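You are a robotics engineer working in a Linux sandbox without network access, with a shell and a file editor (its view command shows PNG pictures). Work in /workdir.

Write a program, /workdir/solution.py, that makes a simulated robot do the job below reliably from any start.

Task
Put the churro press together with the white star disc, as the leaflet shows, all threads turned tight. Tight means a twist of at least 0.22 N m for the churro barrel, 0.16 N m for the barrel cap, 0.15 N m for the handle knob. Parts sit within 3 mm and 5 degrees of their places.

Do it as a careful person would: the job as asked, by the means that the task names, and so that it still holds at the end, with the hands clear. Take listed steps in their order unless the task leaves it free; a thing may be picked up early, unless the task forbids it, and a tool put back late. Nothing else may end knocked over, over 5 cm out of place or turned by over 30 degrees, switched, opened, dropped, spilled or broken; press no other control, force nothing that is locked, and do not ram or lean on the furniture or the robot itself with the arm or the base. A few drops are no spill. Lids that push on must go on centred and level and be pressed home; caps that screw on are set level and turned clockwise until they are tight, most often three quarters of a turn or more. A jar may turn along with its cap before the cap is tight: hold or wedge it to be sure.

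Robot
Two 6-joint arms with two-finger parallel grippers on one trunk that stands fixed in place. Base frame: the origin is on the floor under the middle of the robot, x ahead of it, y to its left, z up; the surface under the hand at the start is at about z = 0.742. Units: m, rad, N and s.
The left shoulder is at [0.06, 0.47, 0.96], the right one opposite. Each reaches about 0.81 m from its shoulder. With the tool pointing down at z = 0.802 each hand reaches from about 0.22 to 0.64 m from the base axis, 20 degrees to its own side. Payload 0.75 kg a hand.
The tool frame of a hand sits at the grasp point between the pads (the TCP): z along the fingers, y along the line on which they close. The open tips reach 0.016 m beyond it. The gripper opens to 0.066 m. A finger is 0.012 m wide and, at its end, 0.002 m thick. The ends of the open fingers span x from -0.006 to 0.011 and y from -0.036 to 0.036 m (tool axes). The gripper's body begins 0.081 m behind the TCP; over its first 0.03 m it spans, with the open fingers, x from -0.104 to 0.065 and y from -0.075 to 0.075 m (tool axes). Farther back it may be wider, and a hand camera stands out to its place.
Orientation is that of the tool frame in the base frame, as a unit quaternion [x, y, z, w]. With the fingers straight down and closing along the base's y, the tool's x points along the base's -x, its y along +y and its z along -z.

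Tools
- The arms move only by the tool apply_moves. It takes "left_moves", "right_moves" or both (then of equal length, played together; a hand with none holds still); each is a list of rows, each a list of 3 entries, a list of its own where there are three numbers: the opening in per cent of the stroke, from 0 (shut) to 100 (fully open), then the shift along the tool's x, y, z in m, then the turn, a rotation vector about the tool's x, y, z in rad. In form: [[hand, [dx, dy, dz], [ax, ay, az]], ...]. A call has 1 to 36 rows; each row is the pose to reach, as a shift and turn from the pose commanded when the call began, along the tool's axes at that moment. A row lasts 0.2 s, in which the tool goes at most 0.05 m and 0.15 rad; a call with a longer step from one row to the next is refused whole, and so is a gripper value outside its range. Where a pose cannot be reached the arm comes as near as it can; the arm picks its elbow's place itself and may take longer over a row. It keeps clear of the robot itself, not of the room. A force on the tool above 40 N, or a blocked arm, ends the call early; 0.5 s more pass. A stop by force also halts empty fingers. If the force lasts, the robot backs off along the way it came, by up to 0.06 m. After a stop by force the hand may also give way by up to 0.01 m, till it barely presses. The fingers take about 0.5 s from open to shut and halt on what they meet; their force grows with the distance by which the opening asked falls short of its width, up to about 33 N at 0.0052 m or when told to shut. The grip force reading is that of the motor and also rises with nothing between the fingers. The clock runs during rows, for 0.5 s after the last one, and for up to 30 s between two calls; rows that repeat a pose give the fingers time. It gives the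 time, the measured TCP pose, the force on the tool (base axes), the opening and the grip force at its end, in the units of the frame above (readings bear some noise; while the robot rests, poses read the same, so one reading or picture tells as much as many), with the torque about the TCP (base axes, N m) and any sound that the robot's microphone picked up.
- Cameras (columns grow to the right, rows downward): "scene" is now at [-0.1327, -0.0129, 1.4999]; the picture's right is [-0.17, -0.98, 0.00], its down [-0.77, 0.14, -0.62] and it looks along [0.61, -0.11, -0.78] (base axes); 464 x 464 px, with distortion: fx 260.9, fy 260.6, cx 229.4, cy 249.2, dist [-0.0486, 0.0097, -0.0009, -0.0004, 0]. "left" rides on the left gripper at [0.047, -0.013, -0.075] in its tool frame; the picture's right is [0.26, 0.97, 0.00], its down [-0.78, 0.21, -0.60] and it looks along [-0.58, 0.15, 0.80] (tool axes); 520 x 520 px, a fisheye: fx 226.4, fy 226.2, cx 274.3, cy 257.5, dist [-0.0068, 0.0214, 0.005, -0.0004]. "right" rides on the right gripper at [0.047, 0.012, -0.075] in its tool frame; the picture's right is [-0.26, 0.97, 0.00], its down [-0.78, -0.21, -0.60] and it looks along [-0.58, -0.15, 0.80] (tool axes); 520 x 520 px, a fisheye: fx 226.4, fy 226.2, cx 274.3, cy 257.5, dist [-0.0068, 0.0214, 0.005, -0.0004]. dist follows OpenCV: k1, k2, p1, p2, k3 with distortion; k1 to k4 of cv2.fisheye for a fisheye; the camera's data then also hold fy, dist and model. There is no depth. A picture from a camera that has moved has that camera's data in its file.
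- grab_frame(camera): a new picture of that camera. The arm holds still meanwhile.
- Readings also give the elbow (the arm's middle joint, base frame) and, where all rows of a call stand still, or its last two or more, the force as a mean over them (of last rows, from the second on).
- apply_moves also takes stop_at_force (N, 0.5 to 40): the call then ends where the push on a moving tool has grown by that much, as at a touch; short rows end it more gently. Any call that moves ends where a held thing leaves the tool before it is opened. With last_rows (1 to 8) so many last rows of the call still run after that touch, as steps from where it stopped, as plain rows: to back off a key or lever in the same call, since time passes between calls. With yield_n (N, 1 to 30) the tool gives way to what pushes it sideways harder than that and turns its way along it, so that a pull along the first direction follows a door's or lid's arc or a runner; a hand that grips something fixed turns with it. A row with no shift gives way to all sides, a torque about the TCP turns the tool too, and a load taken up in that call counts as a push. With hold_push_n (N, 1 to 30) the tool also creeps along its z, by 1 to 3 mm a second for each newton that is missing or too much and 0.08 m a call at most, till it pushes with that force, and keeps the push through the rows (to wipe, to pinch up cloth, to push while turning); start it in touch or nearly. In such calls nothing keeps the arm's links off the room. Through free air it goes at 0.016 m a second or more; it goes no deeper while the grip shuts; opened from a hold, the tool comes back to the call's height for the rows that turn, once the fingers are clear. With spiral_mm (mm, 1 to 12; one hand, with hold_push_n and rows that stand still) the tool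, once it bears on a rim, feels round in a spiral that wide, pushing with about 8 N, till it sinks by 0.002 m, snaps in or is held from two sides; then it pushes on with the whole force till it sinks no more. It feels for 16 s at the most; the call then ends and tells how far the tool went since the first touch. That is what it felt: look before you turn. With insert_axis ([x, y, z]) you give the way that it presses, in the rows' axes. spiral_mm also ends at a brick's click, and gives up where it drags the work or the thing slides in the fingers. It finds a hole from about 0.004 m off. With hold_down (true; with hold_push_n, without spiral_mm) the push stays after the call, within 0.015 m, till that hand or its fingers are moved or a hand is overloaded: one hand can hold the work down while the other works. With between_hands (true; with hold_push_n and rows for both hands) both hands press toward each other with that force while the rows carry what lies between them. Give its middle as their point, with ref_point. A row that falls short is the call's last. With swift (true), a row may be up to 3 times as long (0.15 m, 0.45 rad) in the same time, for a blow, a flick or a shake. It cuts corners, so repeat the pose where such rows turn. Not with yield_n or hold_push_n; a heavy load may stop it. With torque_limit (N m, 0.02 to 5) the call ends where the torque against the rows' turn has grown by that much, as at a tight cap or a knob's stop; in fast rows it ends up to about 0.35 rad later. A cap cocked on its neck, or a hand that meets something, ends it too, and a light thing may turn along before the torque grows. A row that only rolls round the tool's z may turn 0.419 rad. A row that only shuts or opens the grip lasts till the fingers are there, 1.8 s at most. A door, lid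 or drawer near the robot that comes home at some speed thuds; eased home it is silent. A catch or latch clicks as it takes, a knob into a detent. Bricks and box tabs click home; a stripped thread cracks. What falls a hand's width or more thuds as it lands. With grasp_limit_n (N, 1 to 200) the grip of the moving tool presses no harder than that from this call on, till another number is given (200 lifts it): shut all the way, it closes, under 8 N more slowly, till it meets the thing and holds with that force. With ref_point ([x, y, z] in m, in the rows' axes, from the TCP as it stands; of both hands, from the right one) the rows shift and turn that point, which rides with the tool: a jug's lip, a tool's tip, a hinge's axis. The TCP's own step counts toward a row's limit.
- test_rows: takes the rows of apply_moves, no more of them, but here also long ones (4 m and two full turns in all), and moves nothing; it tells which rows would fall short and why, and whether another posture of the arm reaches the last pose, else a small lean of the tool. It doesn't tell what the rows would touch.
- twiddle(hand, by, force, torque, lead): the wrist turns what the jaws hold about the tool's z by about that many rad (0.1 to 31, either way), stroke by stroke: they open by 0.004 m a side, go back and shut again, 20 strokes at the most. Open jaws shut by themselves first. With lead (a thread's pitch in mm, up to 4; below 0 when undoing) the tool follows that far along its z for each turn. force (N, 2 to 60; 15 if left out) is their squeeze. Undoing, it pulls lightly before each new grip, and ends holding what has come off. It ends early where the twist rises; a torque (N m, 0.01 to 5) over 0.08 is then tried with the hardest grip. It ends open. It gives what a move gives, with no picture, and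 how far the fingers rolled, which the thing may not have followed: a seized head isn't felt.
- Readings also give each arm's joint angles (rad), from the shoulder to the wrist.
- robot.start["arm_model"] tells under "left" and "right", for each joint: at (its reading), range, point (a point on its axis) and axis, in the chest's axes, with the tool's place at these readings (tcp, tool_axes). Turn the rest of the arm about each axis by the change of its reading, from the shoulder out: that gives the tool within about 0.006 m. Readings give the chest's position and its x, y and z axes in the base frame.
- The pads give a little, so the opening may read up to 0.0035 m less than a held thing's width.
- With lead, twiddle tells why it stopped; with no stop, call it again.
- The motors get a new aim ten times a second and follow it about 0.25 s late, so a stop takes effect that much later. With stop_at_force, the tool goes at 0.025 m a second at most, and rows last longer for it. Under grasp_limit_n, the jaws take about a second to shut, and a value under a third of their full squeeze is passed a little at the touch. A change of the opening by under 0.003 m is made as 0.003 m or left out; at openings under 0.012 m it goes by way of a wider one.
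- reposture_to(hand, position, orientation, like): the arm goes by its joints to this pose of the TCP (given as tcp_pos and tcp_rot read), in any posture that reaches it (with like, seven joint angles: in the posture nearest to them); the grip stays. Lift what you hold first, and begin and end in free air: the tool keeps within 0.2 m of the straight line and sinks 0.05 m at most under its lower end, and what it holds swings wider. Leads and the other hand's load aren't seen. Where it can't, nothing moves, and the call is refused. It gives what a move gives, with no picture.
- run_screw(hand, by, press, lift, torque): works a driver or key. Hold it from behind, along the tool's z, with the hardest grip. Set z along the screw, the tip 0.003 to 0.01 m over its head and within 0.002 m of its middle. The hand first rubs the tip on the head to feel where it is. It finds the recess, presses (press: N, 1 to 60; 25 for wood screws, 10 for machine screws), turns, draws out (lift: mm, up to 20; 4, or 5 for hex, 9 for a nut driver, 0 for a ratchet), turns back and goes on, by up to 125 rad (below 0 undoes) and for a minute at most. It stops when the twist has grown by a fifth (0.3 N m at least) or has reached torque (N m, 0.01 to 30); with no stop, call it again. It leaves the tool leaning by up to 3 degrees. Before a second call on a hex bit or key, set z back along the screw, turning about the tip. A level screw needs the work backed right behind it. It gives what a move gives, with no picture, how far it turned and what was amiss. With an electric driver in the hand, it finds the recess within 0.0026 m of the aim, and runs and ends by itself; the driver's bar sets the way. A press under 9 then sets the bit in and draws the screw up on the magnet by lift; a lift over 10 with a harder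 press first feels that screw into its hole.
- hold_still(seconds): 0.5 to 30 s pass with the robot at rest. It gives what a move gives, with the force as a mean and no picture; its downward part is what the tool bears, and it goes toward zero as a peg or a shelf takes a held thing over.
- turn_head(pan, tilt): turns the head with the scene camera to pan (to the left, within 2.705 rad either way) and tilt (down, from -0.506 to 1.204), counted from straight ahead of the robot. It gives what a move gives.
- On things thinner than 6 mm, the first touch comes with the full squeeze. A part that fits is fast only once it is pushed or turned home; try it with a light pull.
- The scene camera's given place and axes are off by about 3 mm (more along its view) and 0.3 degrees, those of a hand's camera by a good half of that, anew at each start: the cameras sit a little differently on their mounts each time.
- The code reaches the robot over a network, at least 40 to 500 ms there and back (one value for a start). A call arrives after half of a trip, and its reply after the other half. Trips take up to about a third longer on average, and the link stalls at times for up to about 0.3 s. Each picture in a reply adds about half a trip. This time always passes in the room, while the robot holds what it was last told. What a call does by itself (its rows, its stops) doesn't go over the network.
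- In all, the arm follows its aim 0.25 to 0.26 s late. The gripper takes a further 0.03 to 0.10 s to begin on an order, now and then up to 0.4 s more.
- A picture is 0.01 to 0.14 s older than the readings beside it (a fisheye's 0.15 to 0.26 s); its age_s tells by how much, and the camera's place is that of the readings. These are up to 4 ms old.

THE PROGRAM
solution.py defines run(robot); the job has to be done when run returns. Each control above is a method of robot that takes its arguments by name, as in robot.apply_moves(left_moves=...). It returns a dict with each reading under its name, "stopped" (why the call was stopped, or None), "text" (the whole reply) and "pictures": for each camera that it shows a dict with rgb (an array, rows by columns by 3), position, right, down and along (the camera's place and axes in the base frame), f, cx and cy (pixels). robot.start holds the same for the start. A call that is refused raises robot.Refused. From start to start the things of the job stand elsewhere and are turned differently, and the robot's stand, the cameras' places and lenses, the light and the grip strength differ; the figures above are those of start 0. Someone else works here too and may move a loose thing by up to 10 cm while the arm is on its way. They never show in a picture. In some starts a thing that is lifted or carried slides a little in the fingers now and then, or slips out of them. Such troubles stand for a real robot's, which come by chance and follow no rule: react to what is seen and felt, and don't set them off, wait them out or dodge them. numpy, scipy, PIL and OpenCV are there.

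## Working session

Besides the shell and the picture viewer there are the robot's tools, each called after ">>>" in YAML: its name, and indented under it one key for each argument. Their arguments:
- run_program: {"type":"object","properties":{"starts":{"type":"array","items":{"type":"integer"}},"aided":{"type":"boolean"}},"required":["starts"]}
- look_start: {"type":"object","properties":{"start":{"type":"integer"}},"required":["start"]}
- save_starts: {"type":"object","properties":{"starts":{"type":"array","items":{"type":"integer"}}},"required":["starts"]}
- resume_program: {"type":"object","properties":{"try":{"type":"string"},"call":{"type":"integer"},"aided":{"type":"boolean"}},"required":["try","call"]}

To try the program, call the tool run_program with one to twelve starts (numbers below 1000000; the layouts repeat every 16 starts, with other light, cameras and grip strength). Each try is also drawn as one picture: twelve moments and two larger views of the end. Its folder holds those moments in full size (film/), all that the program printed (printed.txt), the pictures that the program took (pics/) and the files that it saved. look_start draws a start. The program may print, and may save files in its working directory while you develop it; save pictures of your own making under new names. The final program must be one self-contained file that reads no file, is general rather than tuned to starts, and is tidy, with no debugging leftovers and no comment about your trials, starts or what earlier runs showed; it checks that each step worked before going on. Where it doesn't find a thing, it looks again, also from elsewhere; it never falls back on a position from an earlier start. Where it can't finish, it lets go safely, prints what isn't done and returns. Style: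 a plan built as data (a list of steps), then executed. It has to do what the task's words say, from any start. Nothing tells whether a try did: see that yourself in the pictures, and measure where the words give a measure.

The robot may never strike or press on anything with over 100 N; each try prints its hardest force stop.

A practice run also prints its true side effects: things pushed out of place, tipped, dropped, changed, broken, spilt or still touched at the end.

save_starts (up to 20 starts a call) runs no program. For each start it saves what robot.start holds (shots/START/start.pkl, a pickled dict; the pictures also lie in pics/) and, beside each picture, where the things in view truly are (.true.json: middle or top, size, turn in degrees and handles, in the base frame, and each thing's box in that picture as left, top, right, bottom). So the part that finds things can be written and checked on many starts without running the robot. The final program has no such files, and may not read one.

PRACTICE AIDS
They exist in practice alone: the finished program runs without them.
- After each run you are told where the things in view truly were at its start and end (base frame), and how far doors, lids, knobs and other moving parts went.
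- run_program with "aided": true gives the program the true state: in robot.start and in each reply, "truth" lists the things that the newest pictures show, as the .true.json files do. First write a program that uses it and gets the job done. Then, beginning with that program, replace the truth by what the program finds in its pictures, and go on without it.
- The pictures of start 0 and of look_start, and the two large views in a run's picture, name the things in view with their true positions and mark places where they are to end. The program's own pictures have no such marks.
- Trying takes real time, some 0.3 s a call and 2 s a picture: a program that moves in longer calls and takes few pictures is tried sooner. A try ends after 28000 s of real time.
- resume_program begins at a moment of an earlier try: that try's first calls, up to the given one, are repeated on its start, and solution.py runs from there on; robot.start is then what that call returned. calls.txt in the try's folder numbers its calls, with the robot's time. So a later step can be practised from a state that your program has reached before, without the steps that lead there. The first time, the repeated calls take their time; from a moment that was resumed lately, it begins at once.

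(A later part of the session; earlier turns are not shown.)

```bash
cd /workdir; wc -l src/*.py; cat src/g_assembly.py
```

```text
   156 src/a_geometry.py
   144 src/b_shapes.py
   477 src/c_vision.py
   206 src/cs_search.py
   235 src/d_motion.py
   161 src/e_grasps.py
   142 src/f_handling.py
   493 src/g_assembly.py
    48 src/h_plan.py
  2062 total
# ---------------------------------------------------------------- assembling

@dataclass(frozen=True)
class Seat:
    """Where a part goes. Heights are those of its underside, on the axis of the part named."""
    base: str
    gates: tuple            # (part, height) of each opening that it has to meet, from the top down
    rest: float             # where it stops when it is only pushed
    tilts: tuple = None     # the range of holds in which either hand may bring it; None for the right, from above


@dataclass(frozen=True)
class Thread:
    turns: float
    pitch: float
    tight: float
    counter: str            # the part that the left hand holds against the turn
    grip: float             # how high on the part the right fingertips come


SEATS = {
    "star disc": Seat("foot", (("foot", 35.7 * MM),), 18 * MM, (-46 * DEG, 46 * DEG)),
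    "ring": Seat("foot", (("foot", 35.7 * MM),), 23.6 * MM, (-46 * DEG, 46 * DEG)),
    "barrel": Seat("foot", (("foot", 35.7 * MM),), 33 * MM),
    "plunger": Seat("barrel", (("barrel", 120 * MM),), 0.5 * MM, (-46 * DEG, 91 * DEG)),
    "cap": Seat("barrel", (("plunger", 172.7 * MM), ("barrel", 120 * MM)), 118.8 * MM),
    "handle": Seat("plunger", (("plunger", 172.7 * MM),), 149.7 * MM),
    "knob": Seat("plunger", (("plunger", 172.7 * MM),), 170.2 * MM),
}
THREADS = {
    "barrel": Thread(2, 3 * MM, 0.22, "foot", 104 * MM),
    "cap": Thread(2, 3 * MM, 0.16, "barrel", 1 * MM),
    "knob": Thread(6, 1 * MM, 0.15, "handle", 5 * MM),
}
COUNTER_HOLDS = {
    "foot": [Hold("left", tilt * DEG, 28 * MM) for tilt in (-60, -63)],
    "barrel": [Hold("left", -90 * DEG, height * MM) for height in (55, 70)],
    "handle": [Hold("left", tilt * DEG, 6 * MM, along=36 * MM) for tilt in (80, 90)],
}
WORKPLACE = np.array([0.33, -0.07])
# How far from the press each loose part has to lie, and how long a lane towards the left shoulder it has to leave.
ELBOW_ROOM = {"star disc": (0.075, 0), "ring": (0.075, 0), "plunger": (0.125, 0.25), "barrel": (0.11, 0),
              "cap": (0.11, 0), "handle": (0.13, 0), "knob": (0.11, 0)}
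SPARE_TORQUE = 0.16  # what the friction of wrist and thread may take from the twist that is read
GAP = 5 * MM         # how far above an opening a part is lined up


def workable(spots, margin=0.0):
    """Whether the right hand can point straight down on a press at these spots."""
    return (reach("right", spots) < 0.53 + margin) & (spots[..., 0] > NEAREST - margin)


def crowds(name, spots, sites, margin=0.0):
    """Whether a loose part at a spot is in the way of a press at a site."""
    room, length = ELBOW_ROOM[name]
    lane = unit(sided("left", SHOULDER)[:2, 3] - sites)
    along = np.clip(((spots - sites) * lane).sum(-1), 0, length)
    return norm(spots - sites - along[..., None] * lane) < room + margin


class Job(Workshop):
    """The steps of the leaflet. The right hand turns; the left hand holds against it."""

    def __init__(self, robot):
        super().__init__(robot)
        self.place, self.fitted, self.steadied = WORKPLACE, set(), None
        self.done = set()
        self.wound = {}  # how far each thread has been turned

    def press(self):
        return ["foot"] + self.world.borne("foot")

    def above(self, base, height, like=np.eye(4)):
        """The level pose at some height on a part's axis."""
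        return shift(*carry(self.world.pose(base), (0, 0, height))) @ turn("z", heading(like))

    def watch(self, side, name):
        """Looks at a part and the press with a hand's camera, and with that of the hand that holds the press."""
        self.world.let_slide("foot", MM)
        names = list({name, *self.press()})
        sought = [name, "foot"] if self.world.root(name) in SIDES else ["foot"]
        views = [self.look(camera, names, sought) for camera in ["left"] * (self.steadied == "handle") + [side]]
        support = {part: max(view.get(part, 0) for view in views) for part in set().union(*views)}
        if support.pop(name, 0) < SEEN:
            raise Setback(f"the {name} is not where it should be")
        if max(support.values(), default=1) < SEEN:
            raise Setback("the press is not where it should be")

    def glance(self):
        """Looks over the table with the head, to see whether a part has been moved."""
        support = self.look("scene")
        for name in self.loose():
            if support.get(name, 1) < 0.1:
                raise Setback(f"the {name} seems to have been moved")

    # ---- making room

    def loose(self):
        return [name for name in ELBOW_ROOM if self.world.bearer[name] == "table"]

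    def shift_to(self, name, places):
        """Stands a part in the first of some places to which it can be brought."""
        self.unblock(name)
        for pose in places:
            wanted = options(self.world, name, pose)
            if route(self.world, name, wanted):
                self.fetch(name, wanted)
                return self.set_down(name, pose)
        raise Setback(f"there is no place for the {name}")

    def handy(self, name, pose):
        """Whether the hand that fits a part could take it at that pose with the whole press standing at its place."""
        if SEATS[name].tilts or name == "barrel":
            return True
        world, barrel = copy.copy(self.world), KINDS["barrel"].shape.hull
        world.clutter = np.vstack([world.clutter, barrel * (1.3, 1.3, 1.75) + (*self.place, world.height())])
        return bool(options(world, name, pose, [hold for hold in holds(name) if hold.side == "right"],
                            without=["foot", *itertools.takewhile(name.__ne__, SEATS)]))

    def set_aside(self, name, away_from=None):
        """Moves a part to where it is in the way neither of the press nor of the other part named."""
        def cost(spots):
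            barred = crowds(name, spots, self.place, 15 * MM)
            if away_from:
                barred |= norm(spots - self.world.middle(away_from)[:2]) < 0.22
            return np.where(barred, np.inf, abs(remoteness(spots) - 0.15 * (name == "plunger")))

        self.shift_to(name, (pose for poses in berths(self.world, name, 0, cost) for pose in poses
                             if self.handy(name, pose)))

    def unblock(self, name):
        """Moves away the parts that keep both hands from this one."""
        world, pose = self.world, self.world.pose(name)
        for _ in range(4):
            if options(world, name, pose):
                return
            blockers = self.loose()
            for other in sorted(blockers, key=lambda other: -norm(world.middle(other) - world.middle(name))):
                if options(world, name, pose, without=set(blockers) - {other}):
                    blockers.remove(other)
            movable = [other for other in blockers if options(world, other, world.pose(other))]
            if not (movable and options(world, name, pose, without=blockers)):
                break
            self.set_aside(movable[0], name)
        raise Setback(f"no hand can take the {name} as it lies")

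    def site(self, name):
        """Stands the foot where both hands can work on it, and moves the parts that would be in their way."""
        world = self.world
        self.empty_hands()

        def cost(spots):
            crowding = sum(crowds(part, world.middle(part)[:2], spots) for part in self.loose())
            return np.where(workable(spots), norm(spots - WORKPLACE) + 0.08 * crowding, np.inf)

        here, best = world.pose(name)[:2, 3], next(free_spots(world, self.loose() + self.press(), 36 * MM, cost), None)
        if best is None:
            raise Setback("there is no room to work")
        stays = lean(world.pose(name)) < 0.1 and (cost(here) < cost(best) + 0.06 or norm(here - best) < 15 * MM)
        self.place = here if stays else best
        for part in self.loose():
            if crowds(part, world.middle(part)[:2], self.place) or not self.handy(part, world.pose(part)):
                self.set_aside(part)
        if not stays and "barrel" in self.fitted:
            self.park("right")
            self.steady("barrel")
            self.steadied = None
            world.put(name, "left", world.pose(name))
            self.arms["left"].glide(shift(z=25 * MM) @ world.pose("left"))
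            self.set_down(name, shift(*best, world.height()))
        elif not stays:
            self.shift_to(name, [shift(*best, world.height())])
        self.fitted.add(name)

    # ---- putting parts on

    def bring(self, name):
        """Fetches a part and holds it over its place."""
        world, seat = self.world, SEATS[name]
        top = self.above(*seat.gates[0], world.pose(seat.base))
        low = top if seat.base == "foot" else self.above(seat.base, seat.rest, top)
        lift = (top - low)[2, 3] + 12 * MM + 2 * KINDS[name].bite
        among = ([hold for hold in holds(name) if seat.tilts[0] < hold.tilt < seat.tilts[1]] if seat.tilts
                 else [Hold("right", 0, KINDS[name].grips[0])])
        if world.root(name) not in SIDES:
            self.release()
            self.glance()
            self.unblock(name)
            self.fetch(name, options(world, name, low, among, lift, self.press()))
        return self.hover(name, low, lift, self.press())

    def line_up(self, name, like, base, height):
        """Centres a held part at some height on the axis of another."""
        world, arm = self.world, self.holder(name)
        arm.glide(self.tool_for(name, self.above(base, height + 2 * MM, like)), 3 * MM)
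        for _ in range(6):
            self.watch(arm.side, name)
            goal = self.above(base, height, like)
            off = gap(goal, world.pose(name))
            if norm(off[:2]) < 0.7 * MM and abs(off[2]) < 2 * MM and norm(off[3:5]) < 2 * DEG:
                return
            arm.settle(self.tool_for(name, goal), world.relative(name, arm.side)[:3, 3], 0.5 * MM, 1.5 * MM)

    def sink(self, name, pose):
        """Lowers a held part towards a pose until it is stopped. Gives how far above the pose it then is."""
        arm = self.holder(name)

        def left():
            return (self.world.pose(name) - pose)[2, 3]

        start = left()
        while left() > -8 * MM:
            before = left()
            step = 15 * MM if 18 * MM < before < start - 40 * MM else 6 * MM
            arm.glide(self.tool_for(name, shift(z=before - step) @ pose), step / 3, free=False)
            if left() > before - step / 3:
                arm.play([arm.pressing(arm.q, 8)] * 3)
                if left() > before - step / 2:
                    break
        return left()

    def drop_in(self, name):
        """Lays a flat part into the foot."""
        world, seat = self.world, SEATS[name]
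        like, arm = self.bring(name), self.holder(name)
        world.let_slide("foot", 2 * MM)
        self.watch(arm.side, name)
        self.line_up(name, like, "foot", seat.gates[0][1] + 4 * MM)
        self.let_go(name, 3 * MM)
        self.leave(name)
        arm.glide(shift(z=25 * MM) @ arm.tool)
        self.check_seated(arm.side, name)

    def level(self, name):
        """How high a part should sit on its base by now."""
        pitch = THREADS[name].pitch if name in THREADS else 0
        return SEATS[name].rest - pitch * self.wound.get(name, 0) / (2 * np.pi)

    def leave(self, name, within=1.5 * MM):
        """Takes a part to sit in its place."""
        base = SEATS[name].base
        self.world.put(name, base, self.above(base, self.level(name), self.world.pose(name)))
        self.world.loosen(name, within * np.array([0.6, 0.6, 1]), within * np.array([17, 17, 35 * bool(KINDS[name].symmetry)]))

    def check_seated(self, side, name):
        self.watch(side, name)
        pose = self.world.relative(name, SEATS[name].base)
        doubt = np.sqrt(self.world.doubt.diagonal()[self.world.at[name]])
        off = abs(np.r_[pose[:3, 3] - self.level(name) * UP, lean(pose)]) - 2 * doubt[:4]
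        if (off > (2.5 * MM, 2.5 * MM, 3 * MM, 5 * DEG)).any():
            self.fitted.discard(name)
            raise Setback(f"the {name} does not sit in its place")
        self.fitted.add(name)

    def shortfall(self, name):
        """Looks how far above its seat a held part is."""
        self.world.unsettle(name, 2 * MM)
        self.watch(self.world.root(name), name)
        return self.world.relative(name, SEATS[name].base)[2, 3] - SEATS[name].rest

    def coax(self, name):
        """Pushes a held part that has stopped short: turning it to and fro if its hole is square, else harder."""
        arm, keyed = self.holder(name), KINDS[name].symmetry
        arm.play([arm.pressing(arm.q, 12 if keyed else 24)] * 3)
        start, level = arm.aim[5], arm.tool[2, 3]
        for angle in (0.15, -0.15, 0.8, -0.8, 0) if keyed else ():
            if arm.tool[2, 3] > level - 3 * MM or not angle:
                arm.play([np.r_[arm.aim[:5], roll] for roll in np.linspace(arm.aim[5], start + angle, 12)])

    def put_on(self, name):
        """Pushes a part onto its seat, and starts its thread if it has one."""
        if name in self.fitted:
            return
        world, seat, thread = self.world, SEATS[name], THREADS.get(name)
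        like, arm = self.bring(name), self.holder(name)
        if thread:
            if thread.counter != "foot":
                self.steady(thread.counter)
            seated = arm.nearest(self.tool_for(name, self.above(seat.base, seat.rest, like)), arm.q)
            first, last = self.free_roll(arm.q, seated)
            first = max(first, min(arm.q[5], last - FIRST_TURN))
            like = turn("z", arm.q[5] - first) @ like
            arm.roll_to(first)
        world.let_slide("foot", 2 * MM)
        self.watch(arm.side, name)
        for gate, following in zip(seat.gates, seat.gates[1:] + (None,)):
            self.line_up(name, like, gate[0], gate[1] + GAP)
            if following:
                arm.glide(shift(z=-40 * MM) @ arm.tool, 2 * MM, free=False)
                world.unsettle(gate[0], 3 * MM)
        before = np.inf
        while self.sink(name, self.above(seat.base, seat.rest, like)) > 3 * MM and (short := self.shortfall(name)) > 5 * MM:
            if short > before - 2 * MM or (name == "plunger" and short > 110 * MM):
                raise Setback(f"the {name} stopped {short / MM:.0f} mm short of its place")
            before = short
            self.coax(name)
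        if thread:
            self.wound[name] = 0.0
            self.stroke(name, min(first + FIRST_TURN, last))
        arm.ease()
        self.let_go(name)
        self.leave(name)
        self.check_seated(arm.side, name)
        if not thread:
            self.withdraw(arm)

    def withdraw(self, arm):
        arm.glide(arm.tool @ shift(z=-75 * MM), 12 * MM)

    # ---- holding against the turn

    def steady(self, name):
        """Takes a part of the press with the left hand."""
        world, arm = self.world, self.arms["left"]
        if self.steadied == name:
            return
        ways = options(world, name, world.pose(name), COUNTER_HOLDS[name], without=self.press())
        if not ways:
            raise Setback(f"there is no room to hold the {name}")
        way = min(ways.values(), key=lambda stance: stance.cost)
        offset = shift(*-world.pose(name)[:3, 3]) @ way.tool
        arm.gape = min(KINDS[name].width + 22 * MM, STROKE)
        arm.travel(arm.nearest(way.tool @ shift(z=-60 * MM), way.q))
        for back in (30 * MM, 0):
            self.look("left", self.press())
            arm.glide(shift(*world.pose(name)[:3, 3]) @ offset @ shift(z=-back))
        arm.settle(shift(*world.pose(name)[:3, 3]) @ offset, within=1.2 * MM)
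        arm.grip(0)
        self.steadied = name
        if not self.clasps(arm, name):
            raise Setback(f"the left fingers missed the {name}")

    def release(self):
        if self.steadied:
            arm = self.arms["left"]
            arm.ease()
            arm.grip(KINDS[self.steadied].width + 22 * MM)
            self.steadied = None
            self.withdraw(arm)
            self.world.let_slide("foot", 2 * MM)

    # ---- turning

    def free_roll(self, *postures):
        """The widest range in which the right wrist can roll at these postures."""
        arm, clearance = self.arms["right"], Clearance(self.world, "right", self.press())
        clearance.load = clearance.load[:0]
        angles = np.arange(-2.8, 2.81, 0.05)
        rooms = np.array([min(clearance.room(np.r_[q[:5], angle], min(arm.opening + 8 * MM, STROKE)) for q in postures) for angle in angles])
        runs, _ = ndimage.label(rooms > min(12 * MM, rooms.max() - 11 * MM))
        free = angles[runs == 1 + np.bincount(runs)[1:].argmax()]
        log("roll", free[0], free[-1], rooms.min(), rooms.max())
        return free[0], free[-1]

    def astride(self, name, height, roll):
        """The right arm's posture with its fingertips around a part of the press."""
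        q = self.arms["right"].nearest(self.above(name, height + FINGERTIP[0, 2]) @ DOWN, PARKED)
        return np.r_[q[:5], roll]

    def unwound(self, name):
        """How far a thread is still to be turned."""
        return 2 * np.pi * THREADS[name].turns - self.wound[name]

    def stroke(self, name, last):
        """Turns the part in the right hand until the wrist is at that angle, feeling its twist towards the end.

        Tells whether it is tight or, if the left hand does not hold against it, run down."""
        arm, thread, firm = self.arms["right"], THREADS[name], 0
        arm.play([arm.pressing(arm.q, 5 if self.steadied else 15)] * 2)
        while arm.aim[5] < last - 0.02:
            before, step = arm.q[5], 0.035 if arm.twist() > 0.14 else np.clip(self.unwound(name) - 0.7, 0.14, 1.5)
            arm.roll_to(min(arm.aim[5] + step, last))
            self.wound[name] += arm.q[5] - before
            log("twist", arm.twist(), round(self.unwound(name), 2), arm.opening, tr(name), tr(thread.counter))
            if not self.clasps(arm, name):
                return False
            firm = firm + 1 if arm.twist() > thread.tight + SPARE_TORQUE * bool(self.steadied) else 0
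            if firm == 2 or (self.unwound(name) < -0.1 and not self.steadied):
                return True
        return False

    def screw(self, name):
        """Turns a part of the press, stroke by stroke, as far as it goes."""
        world, arm, thread = self.world, self.arms["right"], THREADS[name]
        gape = KINDS[name].width + 10 * MM
        arm.grip(gape)
        first, last = self.free_roll(self.astride(name, thread.grip, 0))
        if norm((arm.tool - world.tool("right", self.astride(name, thread.grip, 0)))[:3, 3]) > 30 * MM:
            arm.travel(self.astride(name, thread.grip + 75 * MM, (first + last) / 2))
            self.watch("right", name)
        limit = min(self.unwound(name), 0) - 2 * np.pi
        while self.unwound(name) > limit:
            arm.glide(world.tool("right", self.astride(name, thread.grip, arm.q[5])))
            arm.roll_to(first)
            arm.settle(world.tool("right", self.astride(name, thread.grip, first)), within=MM, height=2 * MM)
            arm.grip(0)
            if not self.clasps(arm, name):
                raise Setback(f"the fingers missed the {name}")
            home = self.stroke(name, last)
            arm.ease()
            arm.grip(gape)
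            world.placed[name][2, 3] -= thread.pitch * (arm.q[5] - first) / (2 * np.pi)
            world.loosen(name, (0, 0, 0.3 * MM * (arm.q[5] - first)), (0, 0, 0))
            world.let_slide("foot", 2 * MM)
            self.watch("right", name)
            log("depth", world.relative(name, SEATS[name].base)[:3, 3] * 1e3, round(self.level(name) * 1e3, 1), tr(name), tr(SEATS[name].base))
            if home:
                return self.withdraw(arm)
            if self.steadied and not self.clasps(self.arms["left"], self.steadied):
                raise Setback(f"the left fingers have lost the {self.steadied}")
        raise Setback(f"the {name} does not draw tight")

    def tighten(self, name):
        self.steady(THREADS[name].counter)
        self.screw(name)
        self.release()
        self.wound[name] = 2 * np.pi * THREADS[name].turns
        self.check_seated("right", name)

    def square_up(self, name):
        """Turns the plunger's square so that the handle will point at the left hand."""
        world, arm = self.world, self.arms["right"]
        grasp = COUNTER_HOLDS["handle"][0].grasp(KINDS["handle"])
        ways = stances(Clearance(world, "left", self.press(), alone=True), "handle", self.above(name, SQUARE[0]), grasp,
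                       every=10 * DEG)
        if not ways:
            raise Setback("there is no room to hold the handle")
        wanted = heading(ways[0].tool @ inverse(grasp))
        arm.travel(self.astride(name, SQUARE[0] + 45 * MM, 0))
        arm.grip(24 * MM)
        world.unsettle(name, 2 * MM)
        self.watch("right", "cap")
        arm.glide(world.tool("right", self.astride(name, SQUARE[0] + 4 * MM, 0)) @ shift(-2 * MM))
        for _ in range(4):
            arm.grip(0)
            flat = arm.opening < 2 * SQUARE_HALF
            if flat:
                arm.roll_to(arm.q[5] + wrap(heading(arm.tool) - wanted, np.pi / 2))
                arm.ease()
            log("square", arm.opening, heading(arm.tool) / DEG, tr(name))
            arm.grip(22 * MM)
            if flat:
                found = wanted + wrap(heading(arm.tool) - wanted, np.pi / 2)
                world.placed[name] = world.placed[name] @ turn("z", found - heading(world.pose(name)))
                return self.withdraw(arm)
            arm.roll_to(arm.q[5] + 0.7)
        raise Setback("the fingers do not find the flats of the plunger's square")

    # ---- after a setback

    def disengage(self):
        """Brings both hands into free air, with what they still hold."""
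        world = self.world
        self.steadied = None
        for side in SIDES[::-1]:
            arm = self.arms[side]
            arm.ease()
            for name in world.borne(side)[:1]:
                arm.play([arm.aim] * 4)
                if name in self.wound:
                    self.leave(name)
                elif not self.clasps(arm, name):
                    world.lose(name)
            if world.borne(side):
                name = world.borne(side)[0]
                top = max(carry(world.pose(part), KINDS[part].shape.points)[:, 2].max() for part in self.press())
                threaded = name != "foot" and norm((world.pose(name) - world.pose("foot"))[:2, 3]) < 30 * MM
                arm.glide(shift(z=25 * MM + threaded * max(top - world.pose(name)[2, 3], 0)) @ arm.tool)
            else:
                if not arm.gape:
                    arm.grip(arm.opening + 16 * MM)
                if Clearance(world, side).room(arm.q, arm.opening) < 25 * MM:
                    self.withdraw(arm)

    def recover(self, afresh):
        """Finds out anew where everything is. To begin afresh, the hands also put down what they hold."""
        self.disengage()
        self.fitted.update(self.wound)
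        for name in self.world.borne("foot"):
            if name not in self.fitted:
                self.world.lose(name)
        self.survey()
        if norm(self.world.pose("foot")[:2, 3] - self.place) > 15 * MM:
            self.fitted.discard("foot")
        if afresh:
            self.empty_hands()

    def stand_back(self):
        for deed in (self.disengage, self.empty_hands, lambda: self.park("right"), lambda: self.park("left")):
            try:
                deed()
            except (Setback, self.robot.Refused) as trouble:
                print(f"standing back: {trouble}")
```

```bash
cd /workdir; cat src/h_plan.py; cat build.py; cat lg; cat dev/ed.py
```

```text
# ---------------------------------------------------------------- the plan

PLAN = [
    ("site", "foot"),
    ("drop_in", "star disc"),
    ("drop_in", "ring"),
    ("put_on", "barrel"),
    ("screw", "barrel"),
    ("tighten", "barrel"),
    ("put_on", "plunger"),
    ("put_on", "cap"),
    ("tighten", "cap"),
    ("square_up", "plunger"),
    ("put_on", "handle"),
    ("put_on", "knob"),
    ("tighten", "knob"),
]
ATTEMPTS = 6


def execute(job, plan):
    """Carries out the steps in turn; after a setback, also those again whose part has left its place."""
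    setbacks, bearings = collections.Counter(), bool(job.done)
    while (step := next((step for step in plan if step not in job.done), None)) and setbacks[step] < ATTEMPTS:
        action, name = step
        try:
            if bearings:
                getattr(job, action)(name)
                job.done.add(step)
            else:
                job.recover(setbacks[step] > 1)
                job.done = {(action, name) for action, name in job.done if name in job.fitted}
                bearings = True
        except (Setback, job.robot.Refused) as trouble:
            print(f"{action} {name}: {trouble}")
            setbacks[step] += 1
            bearings = False


def run(robot):
    job = Job(robot)
    execute(job, PLAN)
    job.stand_back()
    undone = [" ".join(step) for step in PLAN if step not in job.done]
    if undone:
        print("Not done:", ", ".join(undone))
    else:
        print("The churro press is put together and its threads are tight.")
"""usage: build.py [experiment file] [run folder, checkpoint]   (no arguments: the final program)"""
import glob,sys,pickle,base64,zlib
s='\n\n'.join(open(f).read() for f in sorted(glob.glob('/workdir/src/*.py')))
if len(sys.argv)>1:
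    s+='\n\nSAVED=None\n'
    if len(sys.argv)>2:
        d=glob.glob(f'/workdir/runs/{sys.argv[2]}*')[0]; C=pickle.load(open(d+'/marks.pkl','rb'))
        if len(sys.argv)<4: print([(k,v[0]) for k,v in C.items()]); sys.exit()
        n,b=C[sys.argv[3]]; print('resume',d.split('/')[-1],'call',n); s+=f'SAVED=({n},{base64.b64encode(b)!r})\n'
    s+=open('/workdir/dev/hooks.py').read()+'\n'+open('/workdir/exp/'+sys.argv[1]+'.py').read()
open('/workdir/solution.py','w').write(s); compile(s,'solution.py','exec')
#!/bin/bash
d=$(ls -d /workdir/runs/${1}* | tail -1); tr -s ' ' < $d/log.txt | sed -E "s/(${X:-boar|ribb}):[^]]*\] ?//g; s/Hold\(side=.(.)[a-z]*., tilt=(-?[0-9.]{1,4})[0-9]*, height=([0-9.]*).*/\1 \2 \3/; s/ h7[0-9.]*//; s/tau \[[^]]*\]//" | cut -c1-${W:-220}
def sub(f,a,b):
    import glob
    f=glob.glob('/workdir/src/'+f+'_*')[0] if len(f)<=2 else f
    s=open(f).read(); assert s.count(a)==1,(f,s.count(a),a); open(f,'w').write(s.replace(a,b))
def cut(f,a,b,new):
    import glob
    f=glob.glob('/workdir/src/'+f+'_*')[0]; s=open(f).read(); assert s.count(a)==1,(s.count(a),a); i=s.index(a); j=s.index(b,i) if b else len(s); open(f,'w').write(s[:i]+new+s[j:])
```

```bash
cd /workdir; cat src/d_motion.py src/e_grasps.py
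```

```text
# ---------------------------------------------------------------- moving

STRAIGHTEST = 0.42  # the elbow's reading at which the arm is taken to be stretched
LEAST_STEP = MM * np.array([2, 4, 4, 3, 3, 3])  # a joint that breaks loose jumps about this far
STIFFNESS = np.array([130, 300, 230, 55, 55, 9.5])  # of the joints, in N m per rad
DECK_EDGES = np.array([(0.163, 0.875), (0.135, 0.945)])  # x and z to which the robot keeps its arms off its own body
OTHER = dict(zip(SIDES, SIDES[::-1]))


class Halt(Setback):
    """A move ended early."""


class Arm:
    """Moves one arm along joint paths, aiming beyond them by as much as its soft joints will lag."""

    def __init__(self, robot, world, side):
        self.robot, self.world, self.side = robot, world, side
        self.lags = MM * np.array([[2.5, 4.1, 2.6, 2.5, 4, 2], [-2.5, 0.7, 0.4, -2.5, -2, -2]])  # falling, rising
        self.gape = STROKE
        self.reply = robot.start
        self.rest()

    @property
    def q(self):
        return self.world.joints[self.side]

    @property
    def tool(self):
        return self.world.pose(self.side)

    @property
    def opening(self):
        return self.world.opening[self.side]

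    def call(self, control, **arguments):
        self.reply = getattr(self.robot, control)(**arguments)
        self.world.read(self.reply)
        return self.reply["stopped"]

    @staticmethod
    def load(q):
        return 1 + abs(burden(q)) * (0, 1, 1, 0, 0, 0)

    def lag(self, q, rising):
        return np.where(rising, self.lags[1], self.lags[0]) * self.load(q)

    def rest_lag(self, q):
        """The lag at which friction bears nothing, so that the arm does not creep."""
        return self.lags.mean(0) * self.load(q)

    def swing_to(self, aim):
        """Commands a posture joint by joint. Tells whether the robot agreed."""
        pose = links(self.side, aim)[2]
        try:
            self.call("reposture_to", hand=self.side, position=pose[:3, 3].tolist(), like=np.insert(aim, 2, 0).tolist(),
                      orientation=Rotation.from_matrix(pose[:3, :3]).as_quat().tolist())
        except self.robot.Refused:
            return False
        self.aim = aim.copy()
        return True

    def rest(self):
        """Commands the posture that the arm is in, whatever was commanded before."""
        if not self.swing_to(self.q - self.rest_lag(self.q)):
            self.aim = self.q.copy()  # after a stop, the measured pose is the commanded one

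    def ease(self):
        """Stops pressing."""
        self.play([self.q - self.rest_lag(self.q)])

    def rows(self, aims):
        back = inverse(links(self.side, self.aim)[2])
        steps = [gap(np.eye(4), back @ links(self.side, aim)[2]) for aim in aims]
        return [[100 * self.gape / STROKE, step[:3].tolist(), step[3:].tolist()] for step in steps]

    def between(self, start, end, stride, swing):
        """Postures from one to another, so close that the tool goes and turns no more than that in each."""
        rolls = np.array_equal(start[:5], end[:5])
        for count in itertools.count(1):
            path = np.linspace(start, end, count + 1)
            poses = [links(self.side, q)[2] for q in path]
            steps = map(gap, poses, poses[1:])
            if all(norm(step[:3]) < stride and norm(step[3:]) < (0.35 if rolls else swing) for step in steps):
                return list(path[1:])

    def play(self, aims, **options):
        """Commands these postures in turn. Rows cannot steer a wrist that is straight, so that is done by joints."""
        aims = [np.clip(aim, JOINT_LOW + 0.005, JOINT_HIGH - 0.005) for aim in aims]
        aims = [q for start, end in zip([self.aim] + aims, aims) for q in self.between(start, end, 48 * MM, 0.145)]
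        for straight, run in itertools.groupby(aims, lambda aim: abs(aim[4]) < 0.12):
            run = list(run)
            if straight and not options and self.swing_to(run[-1]):
                continue
            for batch in (run[first:first + 36] for first in range(0, len(run), 36)):
                stopped = self.call("apply_moves", **{self.side + "_moves": self.rows(batch)}, **options)
                self.aim = batch[-1]
                if stopped or abs(self.q - self.aim).max() > 0.3:
                    self.rest()
                    raise Halt(f"the {self.side} arm fell short: {stopped or 'it took another posture'}")

    def follow(self, path, free=True):
        """Moves through these joint readings. In free air, it learns from how far it falls short."""
        aims, last, lag, run = [], self.q, self.q - self.aim, np.zeros(6)
        for q in path:
            step = q - last
            run = np.where(step * run < 0, step, run + step)
            lag = np.where(abs(run) > 1e-3, self.lag(q, run > 0), lag)
            aims.append(q - lag)
            last = q
        self.play(aims + aims[-1:] * 2 + [last - self.rest_lag(last)] * free)
        seen = (self.q - aims[-1]) / self.load(self.q)
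        for j, trust in ((1, 0.3), (2, 0.1)):
            if free and abs(run[j]) > 0.02:
                self.lags[int(run[j] > 0), j] += trust * np.clip(seen[j] - self.lags[int(run[j] > 0), j], -MM, MM)

    def pressing(self, q, force):
        """The aim at which the tool, stopped at that posture, presses straight down with that force."""
        give = -force * slope(lambda x: links(self.side, x)[2], q, range(6))[2] / STIFFNESS
        return q + give - np.where(abs(give) > 0.002, self.lag(q, give > 0), self.rest_lag(q))

    def twist(self):
        """The torque against a clockwise turn."""
        return self.reply[self.side + "_torque"][2]

    def grip(self, gape, force=200):
        self.gape = float(np.clip(gape, 0, STROKE))
        self.play([self.aim] * 4, grasp_limit_n=force)

    def nearest(self, tool, like):
        """The posture for a tool pose, drawn in towards the shoulder if it is out of reach."""
        for _ in range(150):
            found = self.world.postures(self.side, tool)
            if found and found[0][2] > STRAIGHTEST:
                q = min(found, key=lambda q: norm(wrap(q - like)))
                return np.clip(like + wrap(q - like), JOINT_LOW, JOINT_HIGH)
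            tool = shift(*2 * MM * unit((sided(self.side, SHOULDER) - tool)[:2, 3] + HAND * tool[:2, 2])) @ tool
        return like

    def line(self, q, tool, stride):
        """The postures on the straight way from one posture to a tool pose."""
        start = self.world.tool(self.side, q)
        twist, path = gap(start, tool), [q]
        count = int(max(norm(twist[:3]), 0.1 * norm(twist[3:])) / stride) + 1
        for k in range(count):
            path.append(self.nearest(nudged(start, twist * (k + 1) / count), path[-1]))
        return path[1:]

    def glide(self, tool, stride=6 * MM, free=True):
        self.follow(self.line(self.q, tool, stride), free)

    def roll_to(self, angle):
        self.play([np.r_[self.aim[:5], angle]] * 2)

    def travel(self, goal):
        """Goes to a posture by the shortest of some detours that keeps clear of everything."""
        clearance, start = Clearance(self.world, self.side), self.q
        ends = [(self.world.tool(self.side, q), clearance.room(q, self.opening)) for q in (start, goal)]

        def detours(q):
            tool = self.world.tool(self.side, q)
            inward = unit((sided(self.side, SHOULDER) - tool)[:2, 3])
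            return [[]] + [[self.nearest(shift(z=up) @ tool, q), self.nearest(shift(*back * inward, up) @ tool, q)]
                           for back, up in ((0, 0.04), (0, 0.1), (0, 0.17), (0, 0.24), (0.1, 0.03), (0.1, 0.3))]

        def length(way):
            return norm(np.diff(way, axis=0) * (3, 3, 2, 1, 1, 0.3)).sum()

        best = (-np.inf, None)
        for way in sorted(([start, *out, *back[::-1], goal] for out in detours(start) for back in detours(goal)),
                          key=length):
            path = [q for a, b in zip(way, way[1:]) if norm(a - b) for q in self.between(a, b, 25 * MM, 0.12)]
            spare = 0.0
            for q in path:
                tool = self.world.tool(self.side, q)
                wanted = min([25 * MM] + [room - MM + 0.25 * norm((tool - end)[:3, 3]) for end, room in ends])
                spare = min(spare, clearance.room(q, self.opening) - wanted)
                if spare <= best[0]:
                    break
            else:
                best = (spare, path)
            if spare >= 0:
                break
        if best[0] < -15 * MM:
            raise Setback(f"the {self.side} arm finds no clear way")
        self.follow(best[1] or [goal])

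    def settle(self, tool, point=(0, 0, 0), within=0.7 * MM, height=3 * MM, askew=1.1 * DEG):
        """Brings a point of the tool frame to its place. Joints that stick are moved only if they must."""
        scale = np.array([within, within, height, askew, askew, askew])

        def place(q):
            return self.world.tool(self.side, q) @ shift(*point)

        stuck = 0
        for _ in range(12):
            before, error = self.q, gap(place(self.q), tool @ shift(*point)) / scale
            if max(norm(error[:2]), abs(error[2]), norm(error[3:])) < 1 or stuck == 3:
                return
            effect = slope(place, self.q, range(6)) / scale[:, None]
            choices = []
            for used in itertools.product((0, 1), repeat=6):
                step = np.linalg.lstsq(effect * used, error, rcond=1e-3)[0] * used
                scatter = np.where(abs(step) < LEAST_STEP, 1, 0.35) * LEAST_STEP * used
                choices.append((norm(effect @ step - error) ** 2 + ((effect * scatter) ** 2).sum() * 0.15, step))
            step = min(choices[1:], key=lambda choice: choice[0])[1]
            self.follow(self.between(self.q, self.q + step, 3 * MM, 0.03))
            stuck = stuck + 1 if abs(self.q - before).max() < 0.0015 else 0


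class Clearance:
    """Tells how much room an arm has among the things on the table."""

    def __init__(self, world, side, without=(), alone=False):
        self.world, self.side = world, side
        held = world.borne(side)
        standing = [name for name in world.present() if name not in (*held, *without, "board")]
        self.things = cKDTree(np.vstack([world.clutter, (9, 9, 9)]
                                        + [carry(world.pose(name), KINDS[name].shape.skin) for name in standing]))
        self.load = np.vstack([np.zeros((0, 3))]
                              + [carry(world.relative(name, side), KINDS[name].shape.hull) for name in held])
        self.other = None if alone else world.balls(OTHER[side], world.joints[OTHER[side]], world.opening[OTHER[side]])

    def rooms(self, centres, radii):
        """For each ball, its distance from the things and the robot, and its height above the ground."""
        rooms = np.minimum(self.things.query(centres, distance_upper_bound=0.1)[0],
                           norm(np.maximum(centres[:, None, ::2] - DECK_EDGES, 0)).min(1))
        if self.other:
            rooms = np.minimum(rooms, (cdist(centres, self.other[0]) - self.other[1]).min(1))
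        return rooms - radii, centres[:, 2] - radii - self.world.ground(centres, radii)

    def room(self, q, opening):
        centres, radii = self.world.balls(self.side, q, opening)
        centres = np.vstack([centres, carry(self.world.tool(self.side, q), self.load)])
        return np.min(self.rooms(centres, np.r_[radii, np.full(len(self.load), 2 * MM)]))
# ---------------------------------------------------------------- choosing grasps

FINGERTIP = MM * np.array([(-2, 0, 16), (8.3, 0, 17.2)])
FINGERS = 2 * len(FINGER_BALLS)
REGRASP_COST = 6.0
NEAREST = 0.275  # nothing is set down closer to the robot


@dataclass(frozen=True)
class Hold:
    """A way to hold a part: the jaws close across its axis, against which the tool is tilted."""
    side: str
    tilt: float
    height: float
    aside: float = 0.0
    along: float = 0.0
    cant: float = 0.0

    def pad(self, kind):
        """The point of the tool frame that takes the part. A shallow grip uses the fingertip's lower corner."""
        corner = max(5.5 * MM - kind.bite, 0) * np.clip(self.tilt / (30 * DEG), -1, 1)
        return np.array([3 * MM - corner if self.tilt else MM, 0, FINGERTIP[0, 2] - kind.bite])

    def grasp(self, kind):
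        """The tool's pose in the part's frame, but for the turn about the part's axis."""
        attitude = DOWN @ turn("x", self.cant) @ turn("y", self.tilt)
        return shift(self.along, self.aside, self.height) @ attitude @ shift(*-self.pad(kind))


@dataclass
class Stance:
    """How an arm stands to a part."""
    cost: float
    tool: np.ndarray
    q: np.ndarray


def holds(name):
    kind = KINDS[name]
    return [Hold(*choice) for choice in itertools.product(
        SIDES, [tilt * DEG for tilt in range(-165, 181, 15)], kind.grips, {kind.wall, -kind.wall},
        {0.0, kind.overhang, -kind.overhang}, (0.0, 0.4, -0.4) if kind.overhang else [0.0])]


def strain(q):
    """How awkward a posture is."""
    spare = np.minimum(q - JOINT_LOW, (JOINT_HIGH - q) * (1, 6, 1, 1, 1, 1)).min()
    if spare < 0.1 or q[2] < STRAIGHTEST + 0.03 or abs(q[3]) > 1.75 or abs(q[4]) < 0.2:
        return np.inf
    return (ramp(spare, 0.4, 0.1) + ramp(q[2], 0.8, STRAIGHTEST) + ramp(abs(q[4]), 0.5, 0.2) + 0.5 * (q[4] < 0)
            + 0.5 * q[3] ** 2 + 0.03 * q[5] ** 2)


def easiest(world, side, tool):
    """The strain and the posture in which a tool pose is best reached."""
    return min([(strain(q), q) for q in world.postures(side, tool)], key=lambda each: each[0], default=(np.inf, None))


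def stances(clearance, name, pose, grasp, lift=0.0, every=None):
    """The ways in which an arm can have that grasp on a part at that pose and as much higher, the best first."""
    world, side, kind = clearance.world, clearance.side, KINDS[name]
    opening, ground, found = min(kind.width + 16 * MM, STROKE), world.ground(pose[:3, 3]), []
    tips = np.vstack([FINGERTIP + (0, way * opening / 2, 0) for way in (1, -1)])
    for spin in np.arange(0, 6.28, every or kind.symmetry or 15 * DEG):
        tool = pose @ turn("z", spin) @ grasp
        too_low = ground - carry(tool, tips)[:, 2].min()
        if tool[2, 2] > 0.05 or too_low > 7 * MM:
            continue
        tool = tool @ shift(z=max(too_low, 0) / tool[2, 2]) if abs(tool[2, 1]) > 0.1 else shift(z=max(too_low, 0)) @ tool
        cost, q = easiest(world, side, tool)
        if lift and cost < np.inf:
            cost = max(cost, easiest(world, side, shift(z=lift) @ tool)[0])
        if cost == np.inf:
            continue
        centres, radii = world.balls(side, q, opening)
        rooms, heights = clearance.rooms(centres, radii)
        own = cdist(centres[FINGERS:], carry(pose, kind.shape.hull)).min(1) - radii[FINGERS:]
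        room = min(rooms[:FINGERS].min() + 4 * MM, rooms[FINGERS:].min(), heights[FINGERS:].min(), own.min() + 8 * MM,
                   clearance.rooms(centres + standoff(tool), radii)[0].min())
        if room > 7 * MM and heights.min() > -5 * MM:
            cost += 3 * ramp(room, 25 * MM, 7 * MM) ** 2 + 1.5 * (1 + tool[2, 2]) + (25 if kind.overhang else 10) * tool[2, 1] ** 2
            found.append(Stance(cost, tool, q))
    return sorted(found, key=lambda stance: stance.cost)


def standoff(tool):
    """From where the tool comes to a grasp."""
    return 45 * MM * unit(0.5 * UP - tool[:3, 2])


def options(world, name, pose, among=None, lift=0.0, without=()):
    """The best stance for each hold that is possible on a part at that pose."""
    clearances = {side: Clearance(world, side, (name, *world.borne(name), *without), alone=True) for side in SIDES}
    found = {hold: stances(clearances[hold.side], name, pose, hold.grasp(KINDS[name]), lift)
             for hold in among or holds(name)}
    return {hold: ways[0] for hold, ways in found.items() if ways}


def free_spots(world, ignored, radius, cost):
    """Bare spots of the table with that much room around them: the cheapest first, and well apart."""
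    bare = np.zeros(GRID.shape[:2], bool)
    bare[tuple(np.round((world.bare - GRID[0, 0]) / CELL).astype(int).T)] = True
    things = [carry(world.pose(name), KINDS[name].shape.skin) for name in world.present() if name not in ignored]
    things = np.vstack(things + [world.clutter, (9, 9, 9)])
    spots, rooms = GRID[bare], CELL * ndimage.distance_transform_edt(np.pad(bare, 1))[1:-1, 1:-1][bare]
    rooms = np.minimum(rooms, cKDTree(things[:, :2]).query(spots)[0]) - radius
    from_tall = cKDTree(things[things[:, 2] > world.height() + 0.065, :2]).query(spots)[0]
    costs = cost(spots) + 0.15 * ramp(rooms, 0.04, 0) + 0.2 * ramp(from_tall, 0.14, 0.05)
    costs[(rooms < 8 * MM) | (spots[:, 0] < NEAREST) | (world.ground(spots) > world.height())] = np.inf
    while costs.min() < np.inf:
        spot = spots[costs.argmin()]
        costs[norm(spots - spot) < 0.05] = np.inf
        yield spot


def reach(side, spots):
    return norm(spots - sided(side, SHOULDER)[:2, 3])


def remoteness(spots):
    """How far spots lie outside the area in which the right hand points straight down and the left can still reach."""
    return 2 * np.maximum(reach("right", spots) - 0.53, 0) + 0.5 * np.maximum(reach("left", spots) - 0.66, 0)


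def berths(world, name, tilt, cost):
    """For each of the best free spots, the poses in which a part can lie there at that lean."""
    kind = KINDS[name]
    rest = kind.resting(tilt)
    radius = norm(carry(rest, kind.shape.hull)[:, :2]).max()
    for spot in itertools.islice(free_spots(world, [name, *world.borne(name)], radius, cost), 16 if tilt == 0 else 7):
        yield [shift(*spot, world.height()) @ turn("z", angle) @ rest
               for angle in np.arange(0, kind.period(tilt) or 0.1, 45 * DEG)]


def route(world, name, wanted):
    """How to take a part so as to get one of the wanted holds on it in the end.

    Gives the hold, and the pose in which to set the part down for a new hold if one is needed; or None."""
    kind = KINDS[name]
    here = options(world, name, world.pose(name))
    if not (here and wanted):
        return None
    onward = {hold: (stance.cost, None) for hold, stance in wanted.items()}

    def best(choices):
        costs = {hold: choices[hold].cost + onward[hold][0] for hold in choices if hold in onward}
        return min(costs.items(), key=lambda each: each[1], default=(None, np.inf))

    stations = []
    for tilt in dict.fromkeys((0, *kind.rests[:2])):
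        for poses in berths(world, name, tilt, remoteness):
            if best(here)[1] < (REGRASP_COST + 3 if tilt == 0 else 4 * REGRASP_COST):
                break
            stations += [(pose, options(world, name, pose)) for pose in poses]
            for pose, choices in stations * 2:
                further = REGRASP_COST + best(choices)[1]
                for hold, stance in choices.items():
                    if stance.cost + further < onward.get(hold, (np.inf,))[0]:
                        onward[hold] = (stance.cost + further, pose)
    hold = best(here)[0]
    return hold and (hold, onward[hold][1])
```

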